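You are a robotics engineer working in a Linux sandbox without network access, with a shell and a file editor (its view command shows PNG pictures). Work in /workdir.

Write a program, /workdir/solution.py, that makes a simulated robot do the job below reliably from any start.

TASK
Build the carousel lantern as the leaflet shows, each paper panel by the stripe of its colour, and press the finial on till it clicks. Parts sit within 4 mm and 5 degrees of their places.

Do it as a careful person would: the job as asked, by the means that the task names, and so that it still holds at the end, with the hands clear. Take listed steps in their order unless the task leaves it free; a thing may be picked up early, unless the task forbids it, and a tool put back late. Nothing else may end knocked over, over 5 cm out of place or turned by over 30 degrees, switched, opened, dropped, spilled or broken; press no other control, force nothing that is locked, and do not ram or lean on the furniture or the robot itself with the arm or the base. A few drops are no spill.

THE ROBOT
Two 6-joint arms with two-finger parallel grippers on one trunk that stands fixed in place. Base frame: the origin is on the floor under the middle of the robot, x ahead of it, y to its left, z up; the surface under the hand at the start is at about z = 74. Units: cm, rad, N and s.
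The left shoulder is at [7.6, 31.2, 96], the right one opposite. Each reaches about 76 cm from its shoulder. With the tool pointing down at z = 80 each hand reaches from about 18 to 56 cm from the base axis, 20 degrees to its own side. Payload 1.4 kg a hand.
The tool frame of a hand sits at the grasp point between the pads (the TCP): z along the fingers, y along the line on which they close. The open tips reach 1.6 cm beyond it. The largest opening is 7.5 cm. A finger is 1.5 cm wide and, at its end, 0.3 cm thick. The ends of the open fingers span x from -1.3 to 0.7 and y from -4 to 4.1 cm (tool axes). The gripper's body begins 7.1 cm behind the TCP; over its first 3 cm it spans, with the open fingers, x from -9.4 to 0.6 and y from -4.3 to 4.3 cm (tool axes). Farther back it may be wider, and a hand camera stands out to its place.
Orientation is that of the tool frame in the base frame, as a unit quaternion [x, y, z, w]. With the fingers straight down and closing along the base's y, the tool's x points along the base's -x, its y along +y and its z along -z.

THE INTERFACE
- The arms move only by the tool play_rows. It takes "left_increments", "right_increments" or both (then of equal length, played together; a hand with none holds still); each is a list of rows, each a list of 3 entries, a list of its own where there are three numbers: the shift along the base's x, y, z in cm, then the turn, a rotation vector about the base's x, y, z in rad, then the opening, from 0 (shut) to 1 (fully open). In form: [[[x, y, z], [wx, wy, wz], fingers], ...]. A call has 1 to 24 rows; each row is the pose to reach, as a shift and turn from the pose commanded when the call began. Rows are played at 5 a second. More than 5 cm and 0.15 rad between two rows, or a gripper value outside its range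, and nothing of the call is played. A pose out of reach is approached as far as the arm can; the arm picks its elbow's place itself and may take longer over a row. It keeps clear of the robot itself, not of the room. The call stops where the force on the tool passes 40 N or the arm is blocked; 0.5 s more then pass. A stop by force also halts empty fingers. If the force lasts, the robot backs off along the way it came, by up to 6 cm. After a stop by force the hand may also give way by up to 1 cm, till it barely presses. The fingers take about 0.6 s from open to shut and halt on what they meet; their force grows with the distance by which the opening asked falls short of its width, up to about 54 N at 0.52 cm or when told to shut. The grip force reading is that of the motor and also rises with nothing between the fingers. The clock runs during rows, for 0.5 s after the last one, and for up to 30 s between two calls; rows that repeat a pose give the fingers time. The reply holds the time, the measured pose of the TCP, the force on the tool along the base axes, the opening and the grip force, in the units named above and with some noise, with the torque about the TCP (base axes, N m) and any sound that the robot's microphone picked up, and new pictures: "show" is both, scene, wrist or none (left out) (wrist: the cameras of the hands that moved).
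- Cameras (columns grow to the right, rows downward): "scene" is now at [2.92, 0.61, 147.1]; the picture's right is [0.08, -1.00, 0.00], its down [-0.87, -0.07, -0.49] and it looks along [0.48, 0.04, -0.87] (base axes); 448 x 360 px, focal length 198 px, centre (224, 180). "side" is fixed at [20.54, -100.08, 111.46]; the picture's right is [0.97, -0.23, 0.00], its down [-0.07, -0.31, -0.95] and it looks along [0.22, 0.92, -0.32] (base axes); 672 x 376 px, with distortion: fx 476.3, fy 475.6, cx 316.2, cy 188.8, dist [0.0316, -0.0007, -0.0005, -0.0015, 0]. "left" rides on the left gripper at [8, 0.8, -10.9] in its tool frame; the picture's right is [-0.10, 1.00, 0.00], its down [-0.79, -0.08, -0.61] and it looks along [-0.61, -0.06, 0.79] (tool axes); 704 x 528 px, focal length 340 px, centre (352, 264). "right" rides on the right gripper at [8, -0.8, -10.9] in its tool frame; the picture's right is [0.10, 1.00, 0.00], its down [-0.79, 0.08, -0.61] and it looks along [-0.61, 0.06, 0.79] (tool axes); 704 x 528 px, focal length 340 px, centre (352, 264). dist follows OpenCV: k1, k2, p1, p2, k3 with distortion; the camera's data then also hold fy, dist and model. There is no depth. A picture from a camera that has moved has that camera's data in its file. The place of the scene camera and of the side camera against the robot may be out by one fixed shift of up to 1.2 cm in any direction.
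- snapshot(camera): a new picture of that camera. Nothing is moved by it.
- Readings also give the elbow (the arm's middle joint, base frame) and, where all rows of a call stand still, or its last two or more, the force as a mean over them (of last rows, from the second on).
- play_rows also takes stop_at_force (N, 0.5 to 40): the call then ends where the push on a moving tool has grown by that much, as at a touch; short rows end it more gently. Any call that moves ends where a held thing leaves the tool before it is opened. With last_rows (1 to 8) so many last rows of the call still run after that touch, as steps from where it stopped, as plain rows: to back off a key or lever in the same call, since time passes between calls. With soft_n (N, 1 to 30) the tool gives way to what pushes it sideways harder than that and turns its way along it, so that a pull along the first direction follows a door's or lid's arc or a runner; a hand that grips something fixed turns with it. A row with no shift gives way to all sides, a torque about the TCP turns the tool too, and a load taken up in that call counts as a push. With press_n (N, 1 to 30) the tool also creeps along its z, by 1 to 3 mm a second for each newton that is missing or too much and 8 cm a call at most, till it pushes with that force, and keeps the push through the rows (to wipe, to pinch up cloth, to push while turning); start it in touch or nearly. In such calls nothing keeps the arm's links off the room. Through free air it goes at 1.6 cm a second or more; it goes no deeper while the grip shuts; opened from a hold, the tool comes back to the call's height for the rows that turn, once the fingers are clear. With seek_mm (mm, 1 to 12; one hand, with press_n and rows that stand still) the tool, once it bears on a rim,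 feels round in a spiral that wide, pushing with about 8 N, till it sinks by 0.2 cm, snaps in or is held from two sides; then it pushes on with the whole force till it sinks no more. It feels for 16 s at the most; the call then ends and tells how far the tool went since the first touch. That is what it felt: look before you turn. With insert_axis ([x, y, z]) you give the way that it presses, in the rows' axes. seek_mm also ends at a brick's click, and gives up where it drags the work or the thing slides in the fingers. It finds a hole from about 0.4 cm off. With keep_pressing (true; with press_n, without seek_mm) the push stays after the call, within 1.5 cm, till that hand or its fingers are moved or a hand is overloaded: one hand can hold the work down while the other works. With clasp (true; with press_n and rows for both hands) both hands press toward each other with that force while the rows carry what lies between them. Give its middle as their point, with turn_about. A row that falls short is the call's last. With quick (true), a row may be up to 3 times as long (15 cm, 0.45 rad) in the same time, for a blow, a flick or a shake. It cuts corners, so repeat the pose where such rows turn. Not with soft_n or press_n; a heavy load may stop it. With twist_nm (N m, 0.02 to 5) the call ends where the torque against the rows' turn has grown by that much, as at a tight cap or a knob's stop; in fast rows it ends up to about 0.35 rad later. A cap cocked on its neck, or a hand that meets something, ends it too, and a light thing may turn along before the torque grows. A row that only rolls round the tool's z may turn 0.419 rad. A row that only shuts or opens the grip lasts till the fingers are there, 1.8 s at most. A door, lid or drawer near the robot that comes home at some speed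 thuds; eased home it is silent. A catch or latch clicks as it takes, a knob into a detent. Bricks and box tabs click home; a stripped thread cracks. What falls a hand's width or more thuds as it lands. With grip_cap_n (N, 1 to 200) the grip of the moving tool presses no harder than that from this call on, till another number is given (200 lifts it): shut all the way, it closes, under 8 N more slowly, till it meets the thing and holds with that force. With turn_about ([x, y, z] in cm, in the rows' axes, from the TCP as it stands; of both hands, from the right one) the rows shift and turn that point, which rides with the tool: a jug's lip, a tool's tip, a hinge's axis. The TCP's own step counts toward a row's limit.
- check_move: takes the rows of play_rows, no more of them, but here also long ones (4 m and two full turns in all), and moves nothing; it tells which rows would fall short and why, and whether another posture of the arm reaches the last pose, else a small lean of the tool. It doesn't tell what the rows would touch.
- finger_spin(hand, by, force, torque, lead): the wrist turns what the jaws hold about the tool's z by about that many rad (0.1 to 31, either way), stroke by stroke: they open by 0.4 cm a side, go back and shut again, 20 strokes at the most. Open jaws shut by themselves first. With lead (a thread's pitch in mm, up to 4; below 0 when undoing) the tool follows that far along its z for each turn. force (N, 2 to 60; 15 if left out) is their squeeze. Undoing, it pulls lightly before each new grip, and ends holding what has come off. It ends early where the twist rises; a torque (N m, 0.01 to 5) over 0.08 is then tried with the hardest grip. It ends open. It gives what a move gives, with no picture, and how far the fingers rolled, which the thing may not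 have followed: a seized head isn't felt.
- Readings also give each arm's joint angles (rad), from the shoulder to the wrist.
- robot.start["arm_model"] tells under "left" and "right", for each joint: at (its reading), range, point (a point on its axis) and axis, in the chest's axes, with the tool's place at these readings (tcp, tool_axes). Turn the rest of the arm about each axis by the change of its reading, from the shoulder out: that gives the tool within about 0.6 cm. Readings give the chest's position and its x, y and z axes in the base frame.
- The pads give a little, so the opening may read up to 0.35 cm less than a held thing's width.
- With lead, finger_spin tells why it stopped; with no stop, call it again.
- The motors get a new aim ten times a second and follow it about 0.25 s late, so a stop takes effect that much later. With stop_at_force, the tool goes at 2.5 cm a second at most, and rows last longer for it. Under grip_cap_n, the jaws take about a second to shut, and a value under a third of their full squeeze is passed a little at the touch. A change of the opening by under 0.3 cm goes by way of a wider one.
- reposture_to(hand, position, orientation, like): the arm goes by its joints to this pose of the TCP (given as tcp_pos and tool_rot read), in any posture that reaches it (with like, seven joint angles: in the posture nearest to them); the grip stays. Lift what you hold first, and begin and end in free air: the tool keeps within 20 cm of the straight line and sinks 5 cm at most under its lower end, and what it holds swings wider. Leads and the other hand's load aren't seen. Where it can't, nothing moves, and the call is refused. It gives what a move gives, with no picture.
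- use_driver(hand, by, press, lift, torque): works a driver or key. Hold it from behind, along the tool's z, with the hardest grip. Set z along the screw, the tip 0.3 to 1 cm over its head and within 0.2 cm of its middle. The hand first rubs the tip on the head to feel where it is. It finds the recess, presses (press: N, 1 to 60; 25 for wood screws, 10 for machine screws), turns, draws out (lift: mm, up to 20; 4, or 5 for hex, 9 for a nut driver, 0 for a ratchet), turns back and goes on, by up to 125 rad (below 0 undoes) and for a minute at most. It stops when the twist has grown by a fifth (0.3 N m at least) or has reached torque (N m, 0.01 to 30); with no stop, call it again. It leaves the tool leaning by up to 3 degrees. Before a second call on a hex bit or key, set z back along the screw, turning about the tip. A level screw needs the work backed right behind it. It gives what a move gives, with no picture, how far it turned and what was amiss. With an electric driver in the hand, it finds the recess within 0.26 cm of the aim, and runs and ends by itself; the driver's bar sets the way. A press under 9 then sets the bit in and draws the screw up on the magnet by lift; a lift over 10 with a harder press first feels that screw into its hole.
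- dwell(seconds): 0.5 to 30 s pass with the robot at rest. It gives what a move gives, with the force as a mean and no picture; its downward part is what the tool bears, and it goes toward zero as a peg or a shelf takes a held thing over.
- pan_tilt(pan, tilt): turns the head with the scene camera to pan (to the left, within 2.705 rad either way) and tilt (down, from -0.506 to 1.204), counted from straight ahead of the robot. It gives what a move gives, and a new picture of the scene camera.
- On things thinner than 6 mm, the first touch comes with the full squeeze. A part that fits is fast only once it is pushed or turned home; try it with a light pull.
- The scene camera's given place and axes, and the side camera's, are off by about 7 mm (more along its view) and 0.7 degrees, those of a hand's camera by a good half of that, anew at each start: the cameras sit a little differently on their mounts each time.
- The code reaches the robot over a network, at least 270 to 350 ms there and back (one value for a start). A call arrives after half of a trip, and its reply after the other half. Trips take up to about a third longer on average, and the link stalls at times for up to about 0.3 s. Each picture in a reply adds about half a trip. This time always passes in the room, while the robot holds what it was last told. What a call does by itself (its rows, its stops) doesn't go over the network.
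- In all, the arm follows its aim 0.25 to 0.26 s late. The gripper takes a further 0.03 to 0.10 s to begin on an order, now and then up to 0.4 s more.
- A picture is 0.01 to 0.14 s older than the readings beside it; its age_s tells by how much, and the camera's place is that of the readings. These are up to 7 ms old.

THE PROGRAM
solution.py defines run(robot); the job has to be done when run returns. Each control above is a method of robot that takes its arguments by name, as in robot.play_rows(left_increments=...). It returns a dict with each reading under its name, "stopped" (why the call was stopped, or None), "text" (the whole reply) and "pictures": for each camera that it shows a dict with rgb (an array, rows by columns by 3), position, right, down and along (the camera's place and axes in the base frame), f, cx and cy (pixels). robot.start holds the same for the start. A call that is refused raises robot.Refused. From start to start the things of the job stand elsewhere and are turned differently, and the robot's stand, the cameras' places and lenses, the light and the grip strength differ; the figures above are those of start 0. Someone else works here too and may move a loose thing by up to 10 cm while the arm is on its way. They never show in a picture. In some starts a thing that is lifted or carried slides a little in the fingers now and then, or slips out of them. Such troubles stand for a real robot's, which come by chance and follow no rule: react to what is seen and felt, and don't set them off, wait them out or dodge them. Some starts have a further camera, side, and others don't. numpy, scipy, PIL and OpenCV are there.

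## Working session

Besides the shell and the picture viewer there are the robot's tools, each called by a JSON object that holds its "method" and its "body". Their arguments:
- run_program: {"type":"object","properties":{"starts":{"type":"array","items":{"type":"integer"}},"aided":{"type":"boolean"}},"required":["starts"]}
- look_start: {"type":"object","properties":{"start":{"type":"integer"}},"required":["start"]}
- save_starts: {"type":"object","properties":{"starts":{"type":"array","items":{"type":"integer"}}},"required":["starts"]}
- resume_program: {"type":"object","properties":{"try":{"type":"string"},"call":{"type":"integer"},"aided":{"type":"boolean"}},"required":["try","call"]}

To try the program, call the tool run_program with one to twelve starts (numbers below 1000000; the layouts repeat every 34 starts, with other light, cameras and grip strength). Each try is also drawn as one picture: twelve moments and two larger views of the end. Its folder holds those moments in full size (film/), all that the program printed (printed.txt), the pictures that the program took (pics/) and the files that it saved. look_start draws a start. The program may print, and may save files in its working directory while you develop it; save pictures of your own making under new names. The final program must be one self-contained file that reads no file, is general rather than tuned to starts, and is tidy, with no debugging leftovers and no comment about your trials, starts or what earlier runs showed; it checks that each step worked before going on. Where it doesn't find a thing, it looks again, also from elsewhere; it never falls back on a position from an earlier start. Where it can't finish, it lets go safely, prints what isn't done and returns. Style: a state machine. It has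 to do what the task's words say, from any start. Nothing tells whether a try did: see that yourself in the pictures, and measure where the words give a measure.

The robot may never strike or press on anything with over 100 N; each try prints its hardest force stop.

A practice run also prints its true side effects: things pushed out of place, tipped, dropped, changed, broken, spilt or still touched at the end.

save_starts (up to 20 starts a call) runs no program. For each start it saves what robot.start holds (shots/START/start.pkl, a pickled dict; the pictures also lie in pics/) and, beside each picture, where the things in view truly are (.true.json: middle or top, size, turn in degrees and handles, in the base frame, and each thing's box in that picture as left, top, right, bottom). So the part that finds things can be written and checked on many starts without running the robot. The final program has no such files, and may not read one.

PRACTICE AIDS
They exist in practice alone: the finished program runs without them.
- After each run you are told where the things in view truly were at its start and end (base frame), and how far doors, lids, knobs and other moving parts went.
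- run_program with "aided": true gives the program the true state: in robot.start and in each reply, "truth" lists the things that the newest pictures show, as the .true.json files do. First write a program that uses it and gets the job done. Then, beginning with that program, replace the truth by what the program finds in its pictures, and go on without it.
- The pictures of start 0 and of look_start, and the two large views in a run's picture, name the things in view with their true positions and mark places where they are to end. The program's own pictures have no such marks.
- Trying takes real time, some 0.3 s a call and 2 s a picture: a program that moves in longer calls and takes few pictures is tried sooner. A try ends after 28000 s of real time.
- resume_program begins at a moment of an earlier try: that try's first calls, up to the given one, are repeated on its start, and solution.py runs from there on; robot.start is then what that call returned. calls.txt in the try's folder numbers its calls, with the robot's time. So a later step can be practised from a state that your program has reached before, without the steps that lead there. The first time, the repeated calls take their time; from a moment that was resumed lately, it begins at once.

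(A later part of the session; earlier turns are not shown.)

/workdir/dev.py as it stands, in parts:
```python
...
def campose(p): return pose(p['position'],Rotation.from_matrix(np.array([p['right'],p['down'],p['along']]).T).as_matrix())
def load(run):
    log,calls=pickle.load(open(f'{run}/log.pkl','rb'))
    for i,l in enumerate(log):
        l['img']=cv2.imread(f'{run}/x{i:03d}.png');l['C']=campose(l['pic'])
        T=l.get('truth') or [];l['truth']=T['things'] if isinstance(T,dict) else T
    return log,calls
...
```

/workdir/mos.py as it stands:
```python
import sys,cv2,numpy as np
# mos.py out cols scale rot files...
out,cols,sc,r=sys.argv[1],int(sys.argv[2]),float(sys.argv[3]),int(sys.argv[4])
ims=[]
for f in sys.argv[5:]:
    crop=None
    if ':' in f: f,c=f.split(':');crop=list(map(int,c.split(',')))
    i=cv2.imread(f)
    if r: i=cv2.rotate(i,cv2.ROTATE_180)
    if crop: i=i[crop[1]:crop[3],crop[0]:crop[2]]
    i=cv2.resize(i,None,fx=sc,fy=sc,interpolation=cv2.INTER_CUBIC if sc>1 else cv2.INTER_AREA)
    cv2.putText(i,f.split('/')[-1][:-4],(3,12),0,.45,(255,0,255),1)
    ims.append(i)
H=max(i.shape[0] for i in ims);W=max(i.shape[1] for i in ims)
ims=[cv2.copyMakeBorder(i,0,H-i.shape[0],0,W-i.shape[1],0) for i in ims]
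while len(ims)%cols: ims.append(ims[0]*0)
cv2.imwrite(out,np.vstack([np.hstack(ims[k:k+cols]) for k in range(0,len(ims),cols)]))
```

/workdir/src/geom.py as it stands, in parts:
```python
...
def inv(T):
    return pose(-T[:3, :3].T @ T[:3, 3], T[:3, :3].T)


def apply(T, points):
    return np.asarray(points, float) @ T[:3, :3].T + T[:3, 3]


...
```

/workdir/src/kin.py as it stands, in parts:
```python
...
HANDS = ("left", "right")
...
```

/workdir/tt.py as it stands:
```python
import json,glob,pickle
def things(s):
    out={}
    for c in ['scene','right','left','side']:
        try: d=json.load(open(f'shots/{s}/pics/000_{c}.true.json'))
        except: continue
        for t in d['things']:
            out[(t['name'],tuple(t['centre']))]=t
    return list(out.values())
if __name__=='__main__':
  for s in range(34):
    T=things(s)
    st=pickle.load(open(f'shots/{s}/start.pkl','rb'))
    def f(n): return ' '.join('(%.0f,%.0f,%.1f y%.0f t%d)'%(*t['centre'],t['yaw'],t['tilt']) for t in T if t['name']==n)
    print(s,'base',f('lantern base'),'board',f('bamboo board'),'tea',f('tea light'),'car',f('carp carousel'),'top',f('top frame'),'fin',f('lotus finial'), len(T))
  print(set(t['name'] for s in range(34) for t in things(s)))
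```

View /workdir/v/a.png

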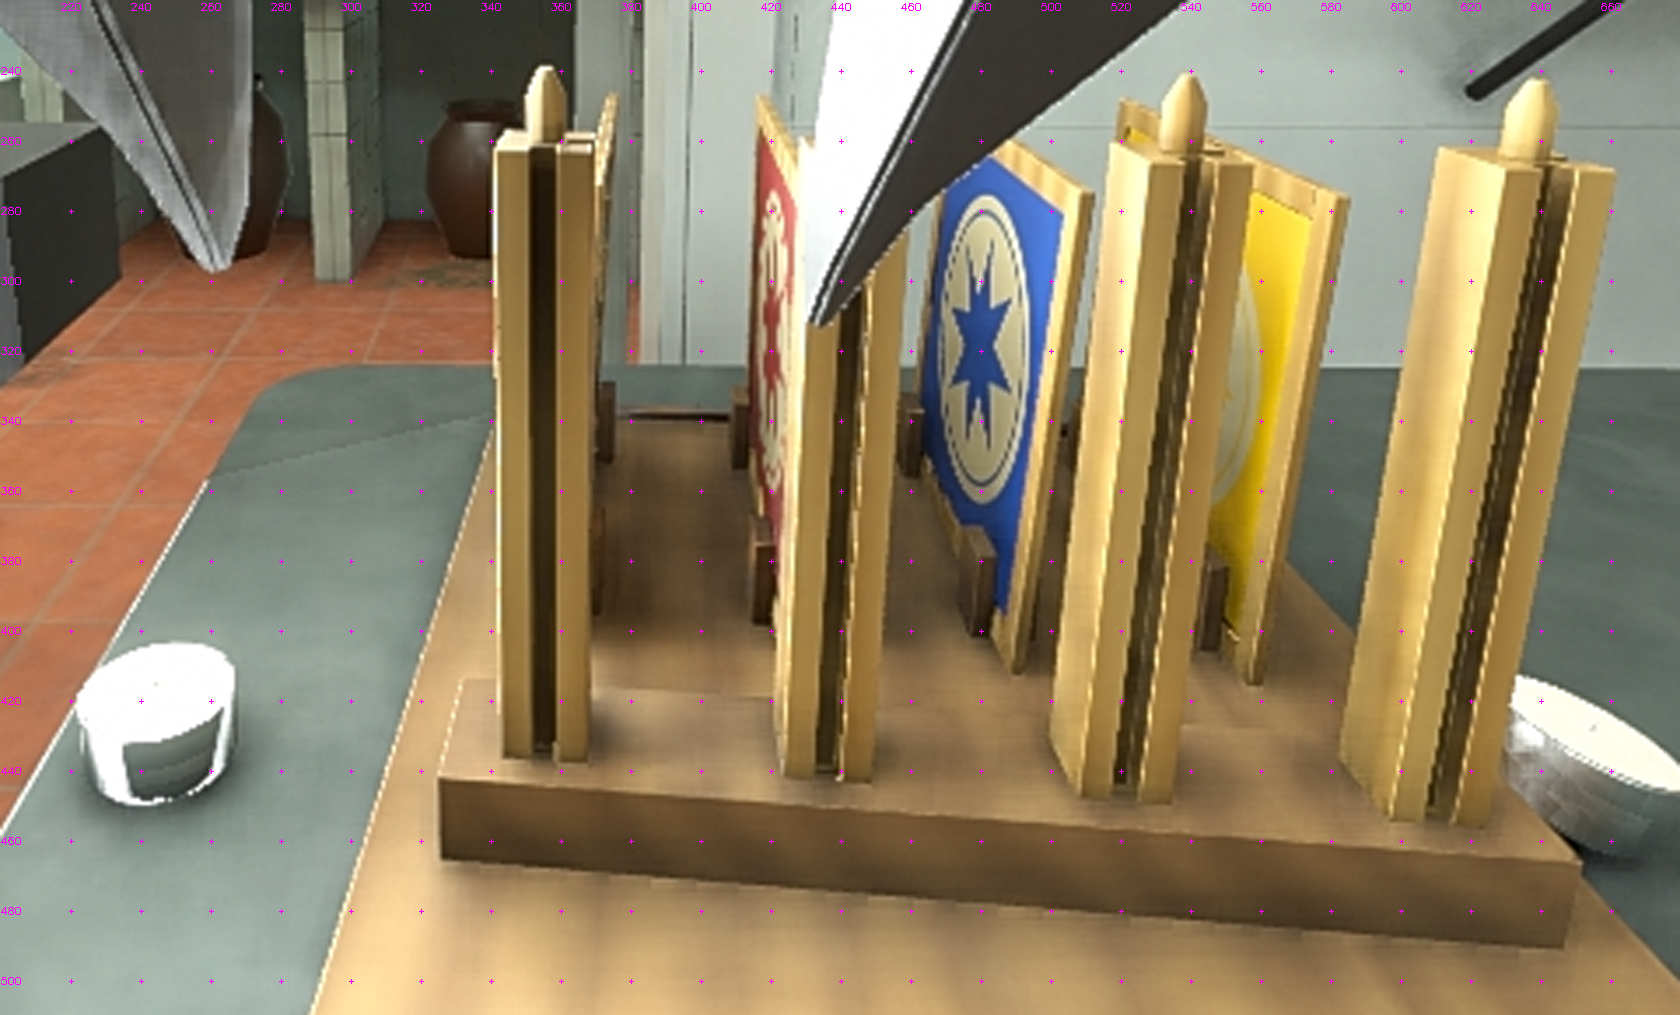

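```bash
cd /workdir && python - <<'EOF'
import pickle,cv2,numpy as np
ims=[]
for s in (0,16):
    st=pickle.load(open(f'shots/{s}/start.pkl','rb'))
    i=cv2.resize(st['pictures']['scene']['rgb'][:,:,::-1],None,fx=2,fy=2,interpolation=cv2.INTER_CUBIC)
    for x in range(0,448,50):
        for y in range(0,360,50): cv2.drawMarker(i,(2*x,2*y),(255,0,255),0,5)
        cv2.putText(i,str(x),(2*x,10),0,.35,(255,0,255))
    for y in range(0,360,50): cv2.putText(i,str(y),(0,2*y),0,.35,(255,0,255))
    ims.append(i)
a=np.hstack(ims)
b=np.hstack([cv2.resize(pickle.load(open(f'shots/{s}/start.pkl','rb'))['pictures']['side']['rgb'][:,:,::-1],(896,501)) for s in (0,16)])
cv2.imwrite('v/a.png',np.vstack([a,b]))
EOF
python tt.py | sed -n '1p;17p'
```

```text
0 base (43,-11,75.4 y-94 t0) board (42,20,75.6 y-90 t0) tea (55,20,75.3 y-96 t17) (24,23,74.9 y148 t0) car (41,-30,77.6 y-97 t0) top (49,-48,76.6 y105 t0) fin (28,-21,76.0 y179 t0) 16
16 base (34,3,75.4 y88 t0) board (42,-28,77.3 y-90 t0) tea (26,18,74.9 y-171 t0) (25,30,74.9 y151 t0) car (51,-9,77.2 y-2 t6) top (37,-36,76.6 y98 t0) fin (33,-21,76.8 y-32 t0) 16
```

View /workdir/v/a.png

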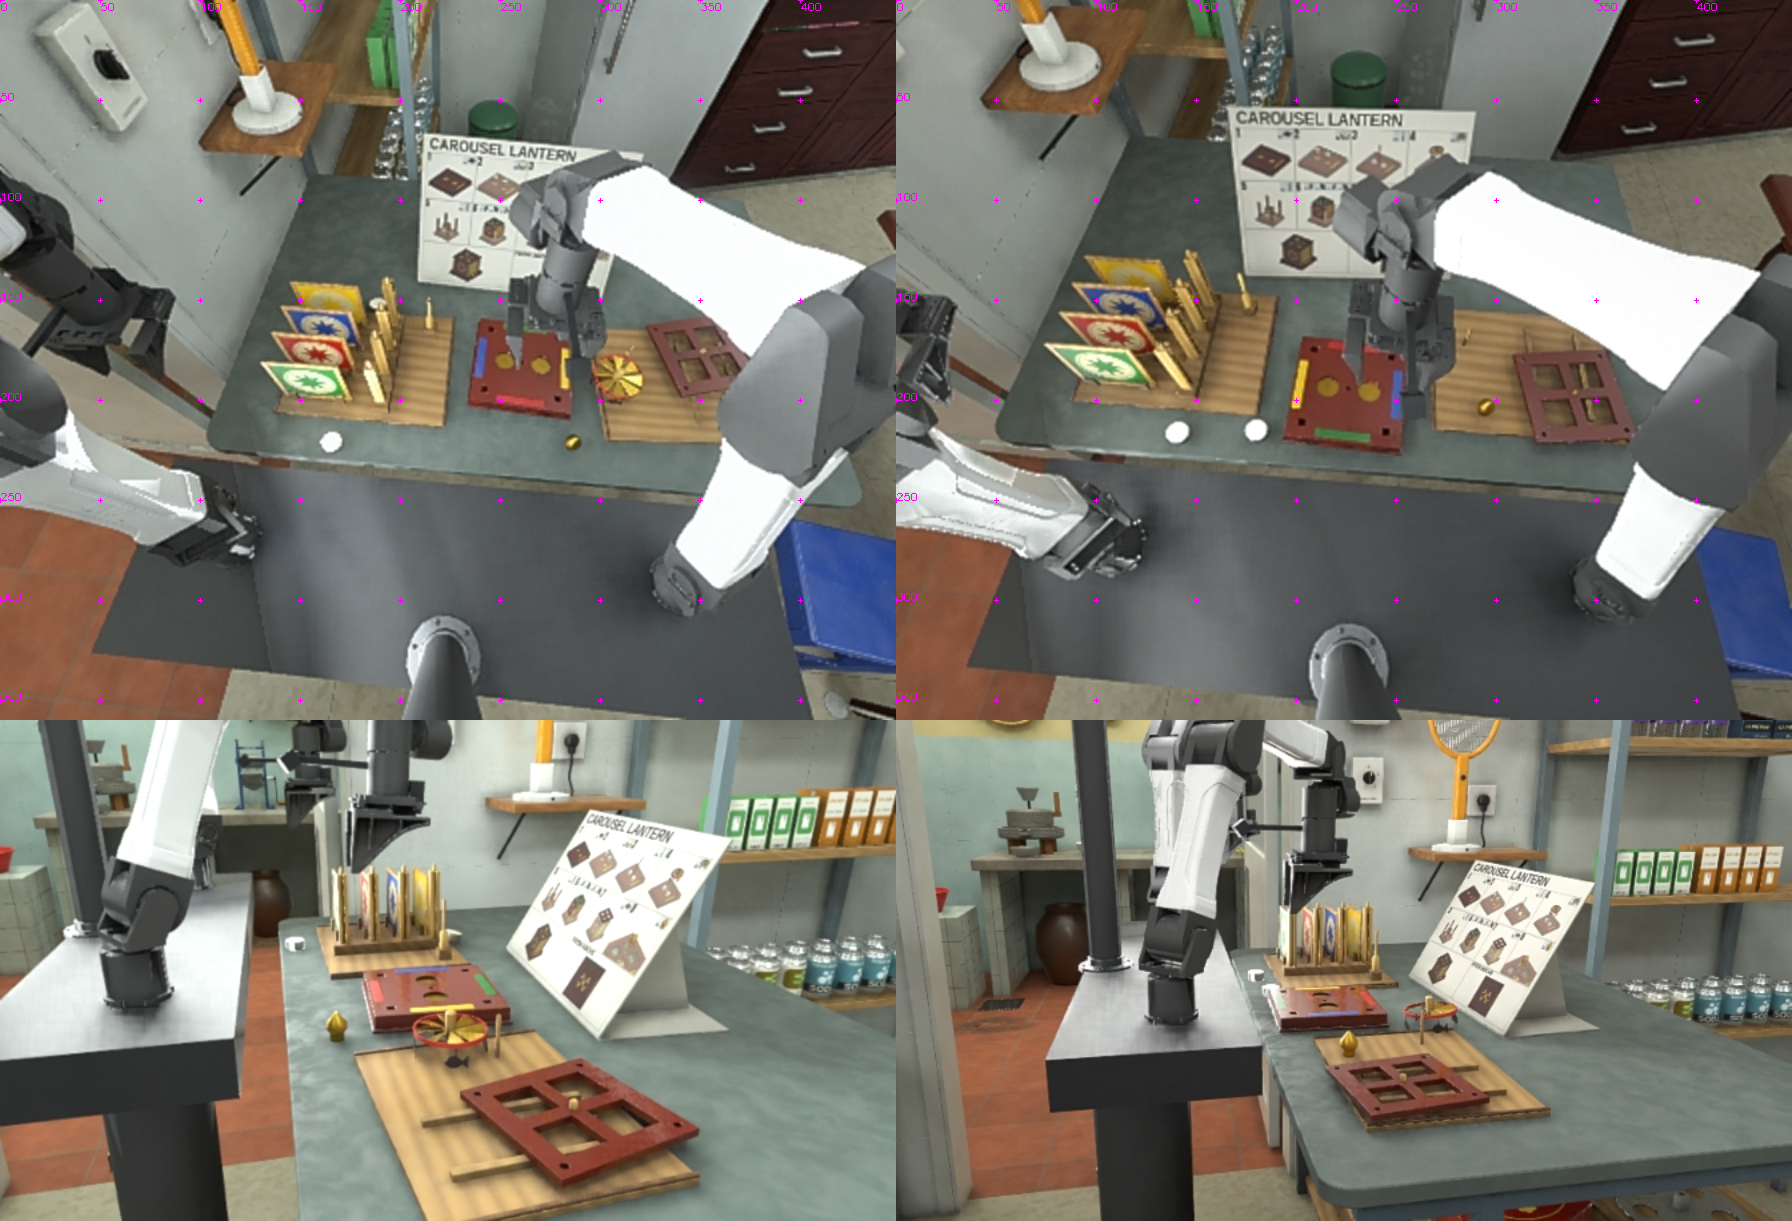

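```bash
cd /workdir && cat > an9.py <<'EOF'
exec(open('dev.py').read())
def mk(s,c):
    p=pickle.load(open(f'shots/{s}/start.pkl','rb'))['pictures'][c];C=campose(p)
    return lambda u,v:(C[:3,3],C[:3,:3]@np.array([(u-p['cx'])/p['f'],(v-p['cy'])/p['f'],1]))
def onp(r,ax,val): o,d=r;return (o+d*(val-o[ax])/d[ax]).round(1)
for s,pts in ((0,dict(tl0=(108,205),tl1=(153,87),tf0=(118,226),tf1=(420,252),tr=(428,240),leafL=(209,141))),(16,dict(tl0=(53,205),tl1=(117,69),tf0=(62,223),leafL=(175,137)))):
    r=mk(s,'scene');print(s,{k:onp(r(*v),2,74).tolist() for k,v in pts.items()})
r=mk(0,'scene')
for z in (83,85,87,89): print(z,[onp(r(*v),2,z) for v in ((90,229),(370,255),(46,326),(220,330))])
print('door foot',onp(r(105,209),2,74),'shelf', [onp(r(*v),1,y) for v,y in(((100,73),48),((152,78),36))])
r=mk(0,'side');f=lambda x,y:(x*.75,(y-720)*.75)
print('slab',[onp(r(*f(*v)),1,y) for v,y in(((236,1042),-45),((238,1098),-45),((251,875),45),((136,1005),-30))])
print('wall',[onp(r(*f(*v)),1,48) for v in((345,850),(318,850),(487,800),(645,800),(500,858))])
print('leaflet',[onp(r(*f(*v)),2,74) for v in((507,955),(600,1037),(727,1028))],onp(r(*f(720,838)),1,-26),onp(r(*f(590,812)),1,10))
for s in range(0,34,3):
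    T=[t for t in __import__('tt').things(s) if t['name']=='leaflet'];b=[t for t in __import__('tt').things(s) if t['name']=='lantern base'];p=[t for t in __import__('tt').things(s) if t['name']=='bamboo spindle']
    print(s,[(t['centre'],t['size'],t['yaw'],t['tilt']) for t in T][:1],b[0]['centre'] if b else 0,p[0]['centre'] if p else 0)
EOF
python an9.py; python - <<'EOF'
import sys;sys.path.insert(0,'/workdir')
import os;os.chdir('/workdir')
import tt
for s in range(34):
    T=tt.things(s)
    g=lambda n:[t for t in T if t['name']==n]
    sp=g('bamboo spindle')[0];b=g('lantern base')[0]
    f=lambda n:' '.join('(%.0f,%.0f,%.1f t%d)'%(*t['centre'],t['tilt']) for t in g(n))
    print(s,'sp(%.0f,%.0f y%d)'%(*sp['centre'][:2],sp['yaw']+90),'base(%.0f,%.0f y%d)'%(*b['centre'][:2],b['yaw']+90),'tea',f('tea light'),'car',f('carp carousel'),'top',f('top frame'),'fin',f('lotus finial'))
EOF
```

```text
0 {'tl0': [28.5, 48.7, 74.0], 'tl1': [101.0, 49.4, 74.0], 'tf0': [20.6, 41.9, 74.0], 'tf1': [20.2, -67.2, 74.0], 'tr': [24.7, -71.7, 74.0], 'leafL': [64.1, 12.7, 74.0]}
16 {'tl0': [27.7, 62.6, 74.0], 'tl1': [102.1, 63.1, 74.0], 'tf0': [21.7, 56.7, 74.0], 'leafL': [61.0, 25.6, 74.0]}
83 [array([16.8, 45.5, 83. ]), array([ 15.9, -43.2,  83. ]), array([-9.1, 46.6, 83. ]), array([-6.2,  0.9, 83. ])]
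85 [array([16.3, 44.1, 85. ]), array([ 15.5, -41.8,  85. ]), array([-8.7, 45.2, 85. ]), array([-5.9,  0.9, 85. ])]
87 [array([15.9, 42.7, 87. ]), array([ 15.1, -40.5,  87. ]), array([-8.3, 43.7, 87. ]), array([-5.6,  0.9, 87. ])]
89 [array([15.5, 41.3, 89. ]), array([ 14.7, -39.1,  89. ]), array([-7.9, 42.3, 89. ]), array([-5.4,  0.9, 89. ])]
door foot [26.8 49.2 74. ] shelf [array([ 64. ,  48. , 105.9]), array([76. , 36. , 96.8])]
slab [array([ 16.1, -45. ,  86.9]), array([ 15.8, -45. ,  81.1]), array([15.7, 45. , 86.5]), array([  4.9, -30. ,  85.7])]
wall [array([37.1, 48. , 91. ]), array([30.9, 48. , 91.2]), array([ 71.2,  48. , 101.6]), array([113.,  48., 101.]), array([75. , 48. , 87.8])]
leaflet [array([64.7, 13.6, 74. ]), array([ 63.7, -26.2,  74. ]), array([ 83.2, -27.5,  74. ])] [ 78.5 -26.  101.2] [ 78.2  10.  101.7]
0 [] [43.1, -11.4, 75.4] [50.2, 8.0, 80.4]
3 [] [32.0, -1.7, 75.4] [50.2, 18.0, 80.4]
6 [] [41.7, -4.2, 75.4] [55.2, 13.0, 80.4]
9 [] [36.1, -7.5, 75.4] [50.2, 13.0, 80.4]
12 [] [39.7, -2.3, 75.4] [55.2, 18.0, 80.4]
15 [] [49.5, -6.0, 75.4] [55.2, 13.0, 80.4]
18 [] [48.9, -7.9, 75.4] [55.2, 13.0, 80.4]
21 [] [32.8, -1.7, 75.4] [45.2, 18.0, 80.4]
24 [] [53.1, -16.9, 75.4] [60.2, 3.0, 80.4]
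27 [] [32.9, -10.4, 75.4] [50.2, 8.0, 80.4]
30 [] [54.8, -3.0, 75.4] [60.2, 18.0, 80.4]
33 [] [43.8, -5.6, 75.4] [55.2, 13.0, 80.4]
0 sp(50,8 y0) base(43,-11 y-4) tea (55,20,75.3 t17) (24,23,74.9 t0) car (41,-30,77.6 t0) top (49,-48,76.6 t0) fin (28,-21,76.0 t0)
1 sp(55,13 y0) base(45,-6 y-19) tea (44,15,75.7 t0) (29,-10,74.9 t0) car (51,-28,79.9 t0) top (47,-49,76.6 t0) fin (41,-31,76.8 t0)
2 sp(51,19 y1) base(42,-3 y177) tea (32,16,75.7 t0) (25,42,74.9 t0) car (43,-24,79.9 t0) top (43,-44,76.6 t0) fin (31,-20,76.8 t0)
3 sp(50,18 y0) base(32,-2 y-7) tea (26,21,74.9 t0) (54,8,74.9 t0) car (46,-24,79.9 t0) top (49,-40,76.6 t0) fin (29,-28,76.8 t0)
4 sp(55,18 y0) base(46,-0 y174) tea (43,18,75.7 t0) (30,24,74.9 t0) car (49,-24,79.9 t0) top (45,-49,76.3 t5) fin (34,-28,76.8 t0)
5 sp(55,18 y0) base(49,-3 y-7) tea (30,48,74.9 t0) (31,20,74.9 t0) car (53,-24,79.9 t0) top (55,-47,76.5 t5) fin (31,-22,76.0 t0)
6 sp(55,13 y0) base(42,-4 y180) tea (32,22,74.9 t0) (72,18,74.9 t0) car (54,-23,77.2 t7) top (47,-50,76.6 t5) fin (35,-26,76.8 t0)
7 sp(55,3 y0) base(46,-18 y-3) tea (29,17,74.9 t0) (36,36,74.9 t0) car (43,-38,77.6 t0) top (49,-59,76.6 t0) fin (30,-37,76.0 t0)
8 sp(60,8 y0) base(52,-10 y2) tea (44,43,74.9 t0) (34,-3,74.9 t0) car (50,-34,77.6 t0) top (53,-55,76.6 t5) fin (38,-18,76.0 t0)
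9 sp(50,13 y0) base(36,-8 y254) tea (25,34,74.9 t0) (29,28,75.7 t0) car (46,-29,79.9 t0) top (34,-50,76.6 t5) fin (31,-23,76.8 t0)
10 sp(55,8 y0) base(48,-10 y2) tea (30,-15,74.9 t0) (38,41,74.9 t0) car (48,-33,79.9 t0) top (44,-54,76.6 t0) fin (33,-22,76.0 t0)
11 sp(50,8 y0) base(43,-10 y-9) tea (28,16,75.4 t21) (57,20,74.9 t0) car (52,-34,77.6 t5) top (36,-53,76.6 t5) fin (31,-34,76.8 t0)
12 sp(55,18 y0) base(40,-2 y183) tea (30,20,74.9 t0) (31,31,74.9 t0) car (52,-23,79.9 t0) top (52,-42,76.6 t0) fin (37,-27,76.8 t0)
13 sp(60,18 y0) base(45,-3 y-13) tea (47,19,75.7 t0) (66,4,74.9 t0) car (56,-24,79.9 t0) top (51,-48,76.4 t5) fin (47,-27,76.8 t0)
14 sp(55,18 y-4) base(50,-2 y187) tea (61,36,75.6 t27) (34,6,74.9 t0) car (49,-22,79.9 t0) top (52,-47,76.4 t5) fin (35,-20,76.8 t0)
15 sp(55,13 y0) base(50,-6 y1) tea (32,-10,74.9 t0) (31,13,74.9 t0) car (56,-27,77.8 t6) top (46,-48,76.6 t0) fin (39,-20,76.0 t0)
16 sp(50,23 y0) base(34,3 y178) tea (26,18,74.9 t0) (25,30,74.9 t0) car (51,-9,77.2 t6) top (37,-36,76.6 t0) fin (33,-21,76.8 t0)
17 sp(55,8 y0) base(40,-12 y-76) tea (56,-15,74.9 t0) (30,13,74.9 t0) car (50,-32,79.9 t0) top (38,-49,76.6 t0) fin (36,-31,76.8 t0)
18 sp(55,13 y0) base(49,-8 y-9) tea (30,8,74.9 t0) (33,-15,74.9 t0) car (44,-28,77.6 t0) top (45,-50,76.6 t0) fin (28,-26,75.4 t90)
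19 sp(57,10 y12) base(41,-14 y267) tea (33,17,75.4 t18) (64,15,74.9 t0) car (50,-35,79.9 t0) top (49,-58,76.4 t5) fin (35,-35,76.8 t0)
20 sp(50,8 y0) base(44,-14 y-4) tea (25,-18,74.9 t0) (25,26,74.9 t0) car (46,-33,79.9 t0) top (39,-54,76.6 t0) fin (25,-30,76.0 t0)
21 sp(45,18 y0) base(33,-2 y20) tea (20,31,74.9 t0) (60,42,74.9 t0) car (43,-23,79.9 t0) top (37,-49,76.2 t5) fin (21,-20,76.0 t0)
22 sp(55,13 y0) base(49,-5 y5) tea (30,19,74.9 t0) (74,38,74.9 t0) car (53,-24,77.8 t2) top (51,-50,76.3 t5) fin (44,-22,76.8 t0)
23 sp(50,18 y0) base(42,-0 y9) tea (24,-12,74.9 t0) (26,21,74.9 t0) car (44,-23,79.9 t0) top (41,-46,76.5 t5) fin (30,-13,75.4 t90)
24 sp(60,3 y0) base(53,-17 y-16) tea (70,20,74.9 t0) (46,37,74.9 t0) car (47,-42,77.6 t0) top (46,-62,76.5 t5) fin (38,-39,76.8 t0)
25 sp(50,13 y0) base(44,-8 y6) tea (22,26,74.9 t0) (24,12,74.9 t0) car (44,-28,79.9 t0) top (37,-50,76.5 t5) fin (34,-24,76.8 t0)
26 sp(60,18 y0) base(48,-4 y-2) tea (36,13,74.9 t0) (71,28,74.9 t0) car (54,-23,79.9 t0) top (53,-47,76.5 t5) fin (43,-30,76.8 t0)
27 sp(50,8 y0) base(33,-10 y-88) tea (32,40,74.9 t0) (60,16,74.9 t0) car (41,-32,77.8 t3) top (49,-55,76.6 t5) fin (26,-25,76.0 t0)
28 sp(54,8 y-3) base(45,-12 y182) tea (33,27,75.6 t27) (30,-20,74.9 t0) car (47,-32,79.9 t0) top (39,-52,76.6 t0) fin (32,-31,76.8 t0)
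29 sp(55,3 y0) base(47,-16 y-6) tea (62,15,74.9 t0) (39,2,75.7 t0) car (51,-38,79.9 t0) top (50,-58,76.6 t0) fin (31,-23,76.0 t0)
30 sp(60,18 y0) base(55,-3 y-10) tea (36,-3,74.9 t0) (36,18,74.9 t0) car (53,-24,79.9 t0) top (44,-40,76.6 t0) fin (44,-19,76.8 t0)
31 sp(55,13 y0) base(49,-7 y178) tea (33,-2,74.9 t0) (30,30,74.9 t0) car (52,-28,79.9 t0) top (53,-51,76.5 t5) fin (31,-18,76.0 t0)
32 sp(50,8 y0) base(42,-10 y2) tea (37,9,75.7 t0) (25,28,74.9 t0) car (43,-31,77.6 t0) top (39,-51,76.6 t0) fin (26,-21,76.0 t0)
33 sp(55,13 y0) base(44,-6 y9) tea (66,24,74.9 t0) (28,16,74.9 t0) car (46,-26,77.8 t2) top (42,-45,76.6 t0) fin (30,-31,76.0 t0)
```

```bash
cd /workdir && cat > an10.py <<'EOF'
exec(open('dev.py').read())
import tt
def hsv(c): return cv2.cvtColor((np.array(c,'f')/255).reshape(-1,1,3),cv2.COLOR_RGB2HSV).reshape(-1,3)
for s in range(0,34,2):
    st=pickle.load(open(f'shots/{s}/start.pkl','rb'));o=[]
    for h in HANDS:
        c=np.median(st['pictures'][h]['rgb'][450:500,250:450].reshape(-1,3),0);o.append('%s %.2f %.2f v%3d'%(h[0],c[0]/c[1],c[2]/c[1],c[1]))
    p=st['pictures']['scene'];C=campose(p)
    def at(P):
        Q=apply(inv(C),P);uv=(Q[:,:2]/Q[:,2:]*p['f']+[p['cx']-.5,p['cy']-.5]).round().astype(int);return np.median(p['rgb'][uv[:,1].clip(0,359),uv[:,0].clip(0,447)],0)
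    c=at(np.array([[x,y,86] for x in range(2,14) for y in range(-18,18,2)]));o.append('slab %.2f %.2f v%3d'%(c[0]/c[1],c[2]/c[1],c[1]))
    sp=[t for t in tt.things(s) if t['name']=='bamboo spindle'][0]['centre']
    c=at(np.array([[sp[0]+x,sp[1]+y,74] for x in range(-29,-23) for y in range(-40,25,2)]));o.append('table %.2f %.2f v%3d'%(c[0]/c[1],c[2]/c[1],c[1]))
    c=at(np.array([[sp[0]+x,sp[1]+y,74.8] for x in range(-19,-5) for y in range(-3,3)]));o.append('board %s'%hsv(c)[0].round(2))
    print(s,*o,sep=' | ')
EOF
python an10.py; python mos.py v/a.png 3 1.6 1 runs/003_start0/x00{2,3,4,5,6,7}.png:150,180,520,528
```

```text
0 | l 1.02 0.93 v 54 | r 0.96 0.98 v 93 | slab 0.95 1.02 v 97 | table 0.90 0.96 v133 | board [36.46  0.45  0.69]
2 | l 1.02 0.94 v 50 | r 1.02 0.96 v 98 | slab 0.96 0.99 v 97 | table 0.90 0.93 v138 | board [36.65  0.46  0.72]
4 | l 0.97 0.95 v 65 | r 0.99 0.98 v 88 | slab 0.95 1.03 v 86 | table 0.90 0.96 v133 | board [35.51  0.44  0.66]
6 | l 0.99 0.99 v143 | r 0.94 1.01 v 79 | slab 0.96 1.01 v 83 | table 0.91 0.94 v127 | board [35.16  0.47  0.65]
8 | l 1.02 0.89 v 47 | r 0.94 1.02 v127 | slab 0.99 1.01 v 94 | table 0.94 0.95 v149 | board [33.41  0.48  0.76]
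10 | l 1.00 0.95 v 39 | r 1.01 0.89 v 94 | slab 0.99 0.97 v 91 | table 0.95 0.90 v143 | board [34.57  0.5   0.72]
12 | l 1.09 0.91 v 47 | r 0.94 1.04 v 98 | slab 0.96 1.03 v 93 | table 0.92 0.97 v139 | board [33.21  0.43  0.76]
14 | l 0.98 0.96 v 48 | r 1.01 0.95 v 75 | slab 0.86 1.06 v 86 | table 0.83 1.00 v135 | board [44.37  0.36  0.65]
16 | l 1.02 0.91 v 45 | r 0.98 0.98 v 99 | slab 0.96 1.01 v 80 | table 0.93 0.94 v110 | board [34.86  0.47  0.62]
18 | l 1.00 0.92 v 51 | r 0.98 0.99 v102 | slab 0.96 1.01 v 89 | table 0.91 0.95 v132 | board [34.79  0.46  0.72]
20 | l 0.97 0.97 v 61 | r 1.02 0.96 v 60 | slab 0.97 0.99 v 90 | table 0.91 0.93 v114 | board [35.03  0.48  0.66]
22 | l 1.00 0.96 v 49 | r 0.94 1.03 v109 | slab 1.00 1.01 v 93 | table 0.93 0.94 v140 | board [33.9   0.48  0.72]
24 | l 0.98 0.92 v 52 | r 0.96 1.02 v111 | slab 0.96 1.03 v 89 | table 0.91 0.97 v150 | board [35.06  0.45  0.73]
26 | l 1.02 0.93 v 44 | r 0.96 0.98 v 82 | slab 0.97 1.01 v 92 | table 0.93 0.95 v153 | board [34.53  0.44  0.77]
28 | l 1.00 0.93 v 45 | r 0.97 0.96 v 92 | slab 0.95 1.04 v 99 | table 0.90 0.97 v146 | board [36.    0.43  0.77]
30 | l 1.02 0.94 v 53 | r 0.97 0.97 v 77 | slab 0.93 1.06 v104 | table 0.88 1.00 v156 | board [36.    0.4   0.72]
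32 | l 1.04 0.90 v 50 | r 0.97 1.00 v 90 | slab 0.97 1.00 v 88 | table 0.92 0.93 v118 | board [34.23  0.48  0.64]
```

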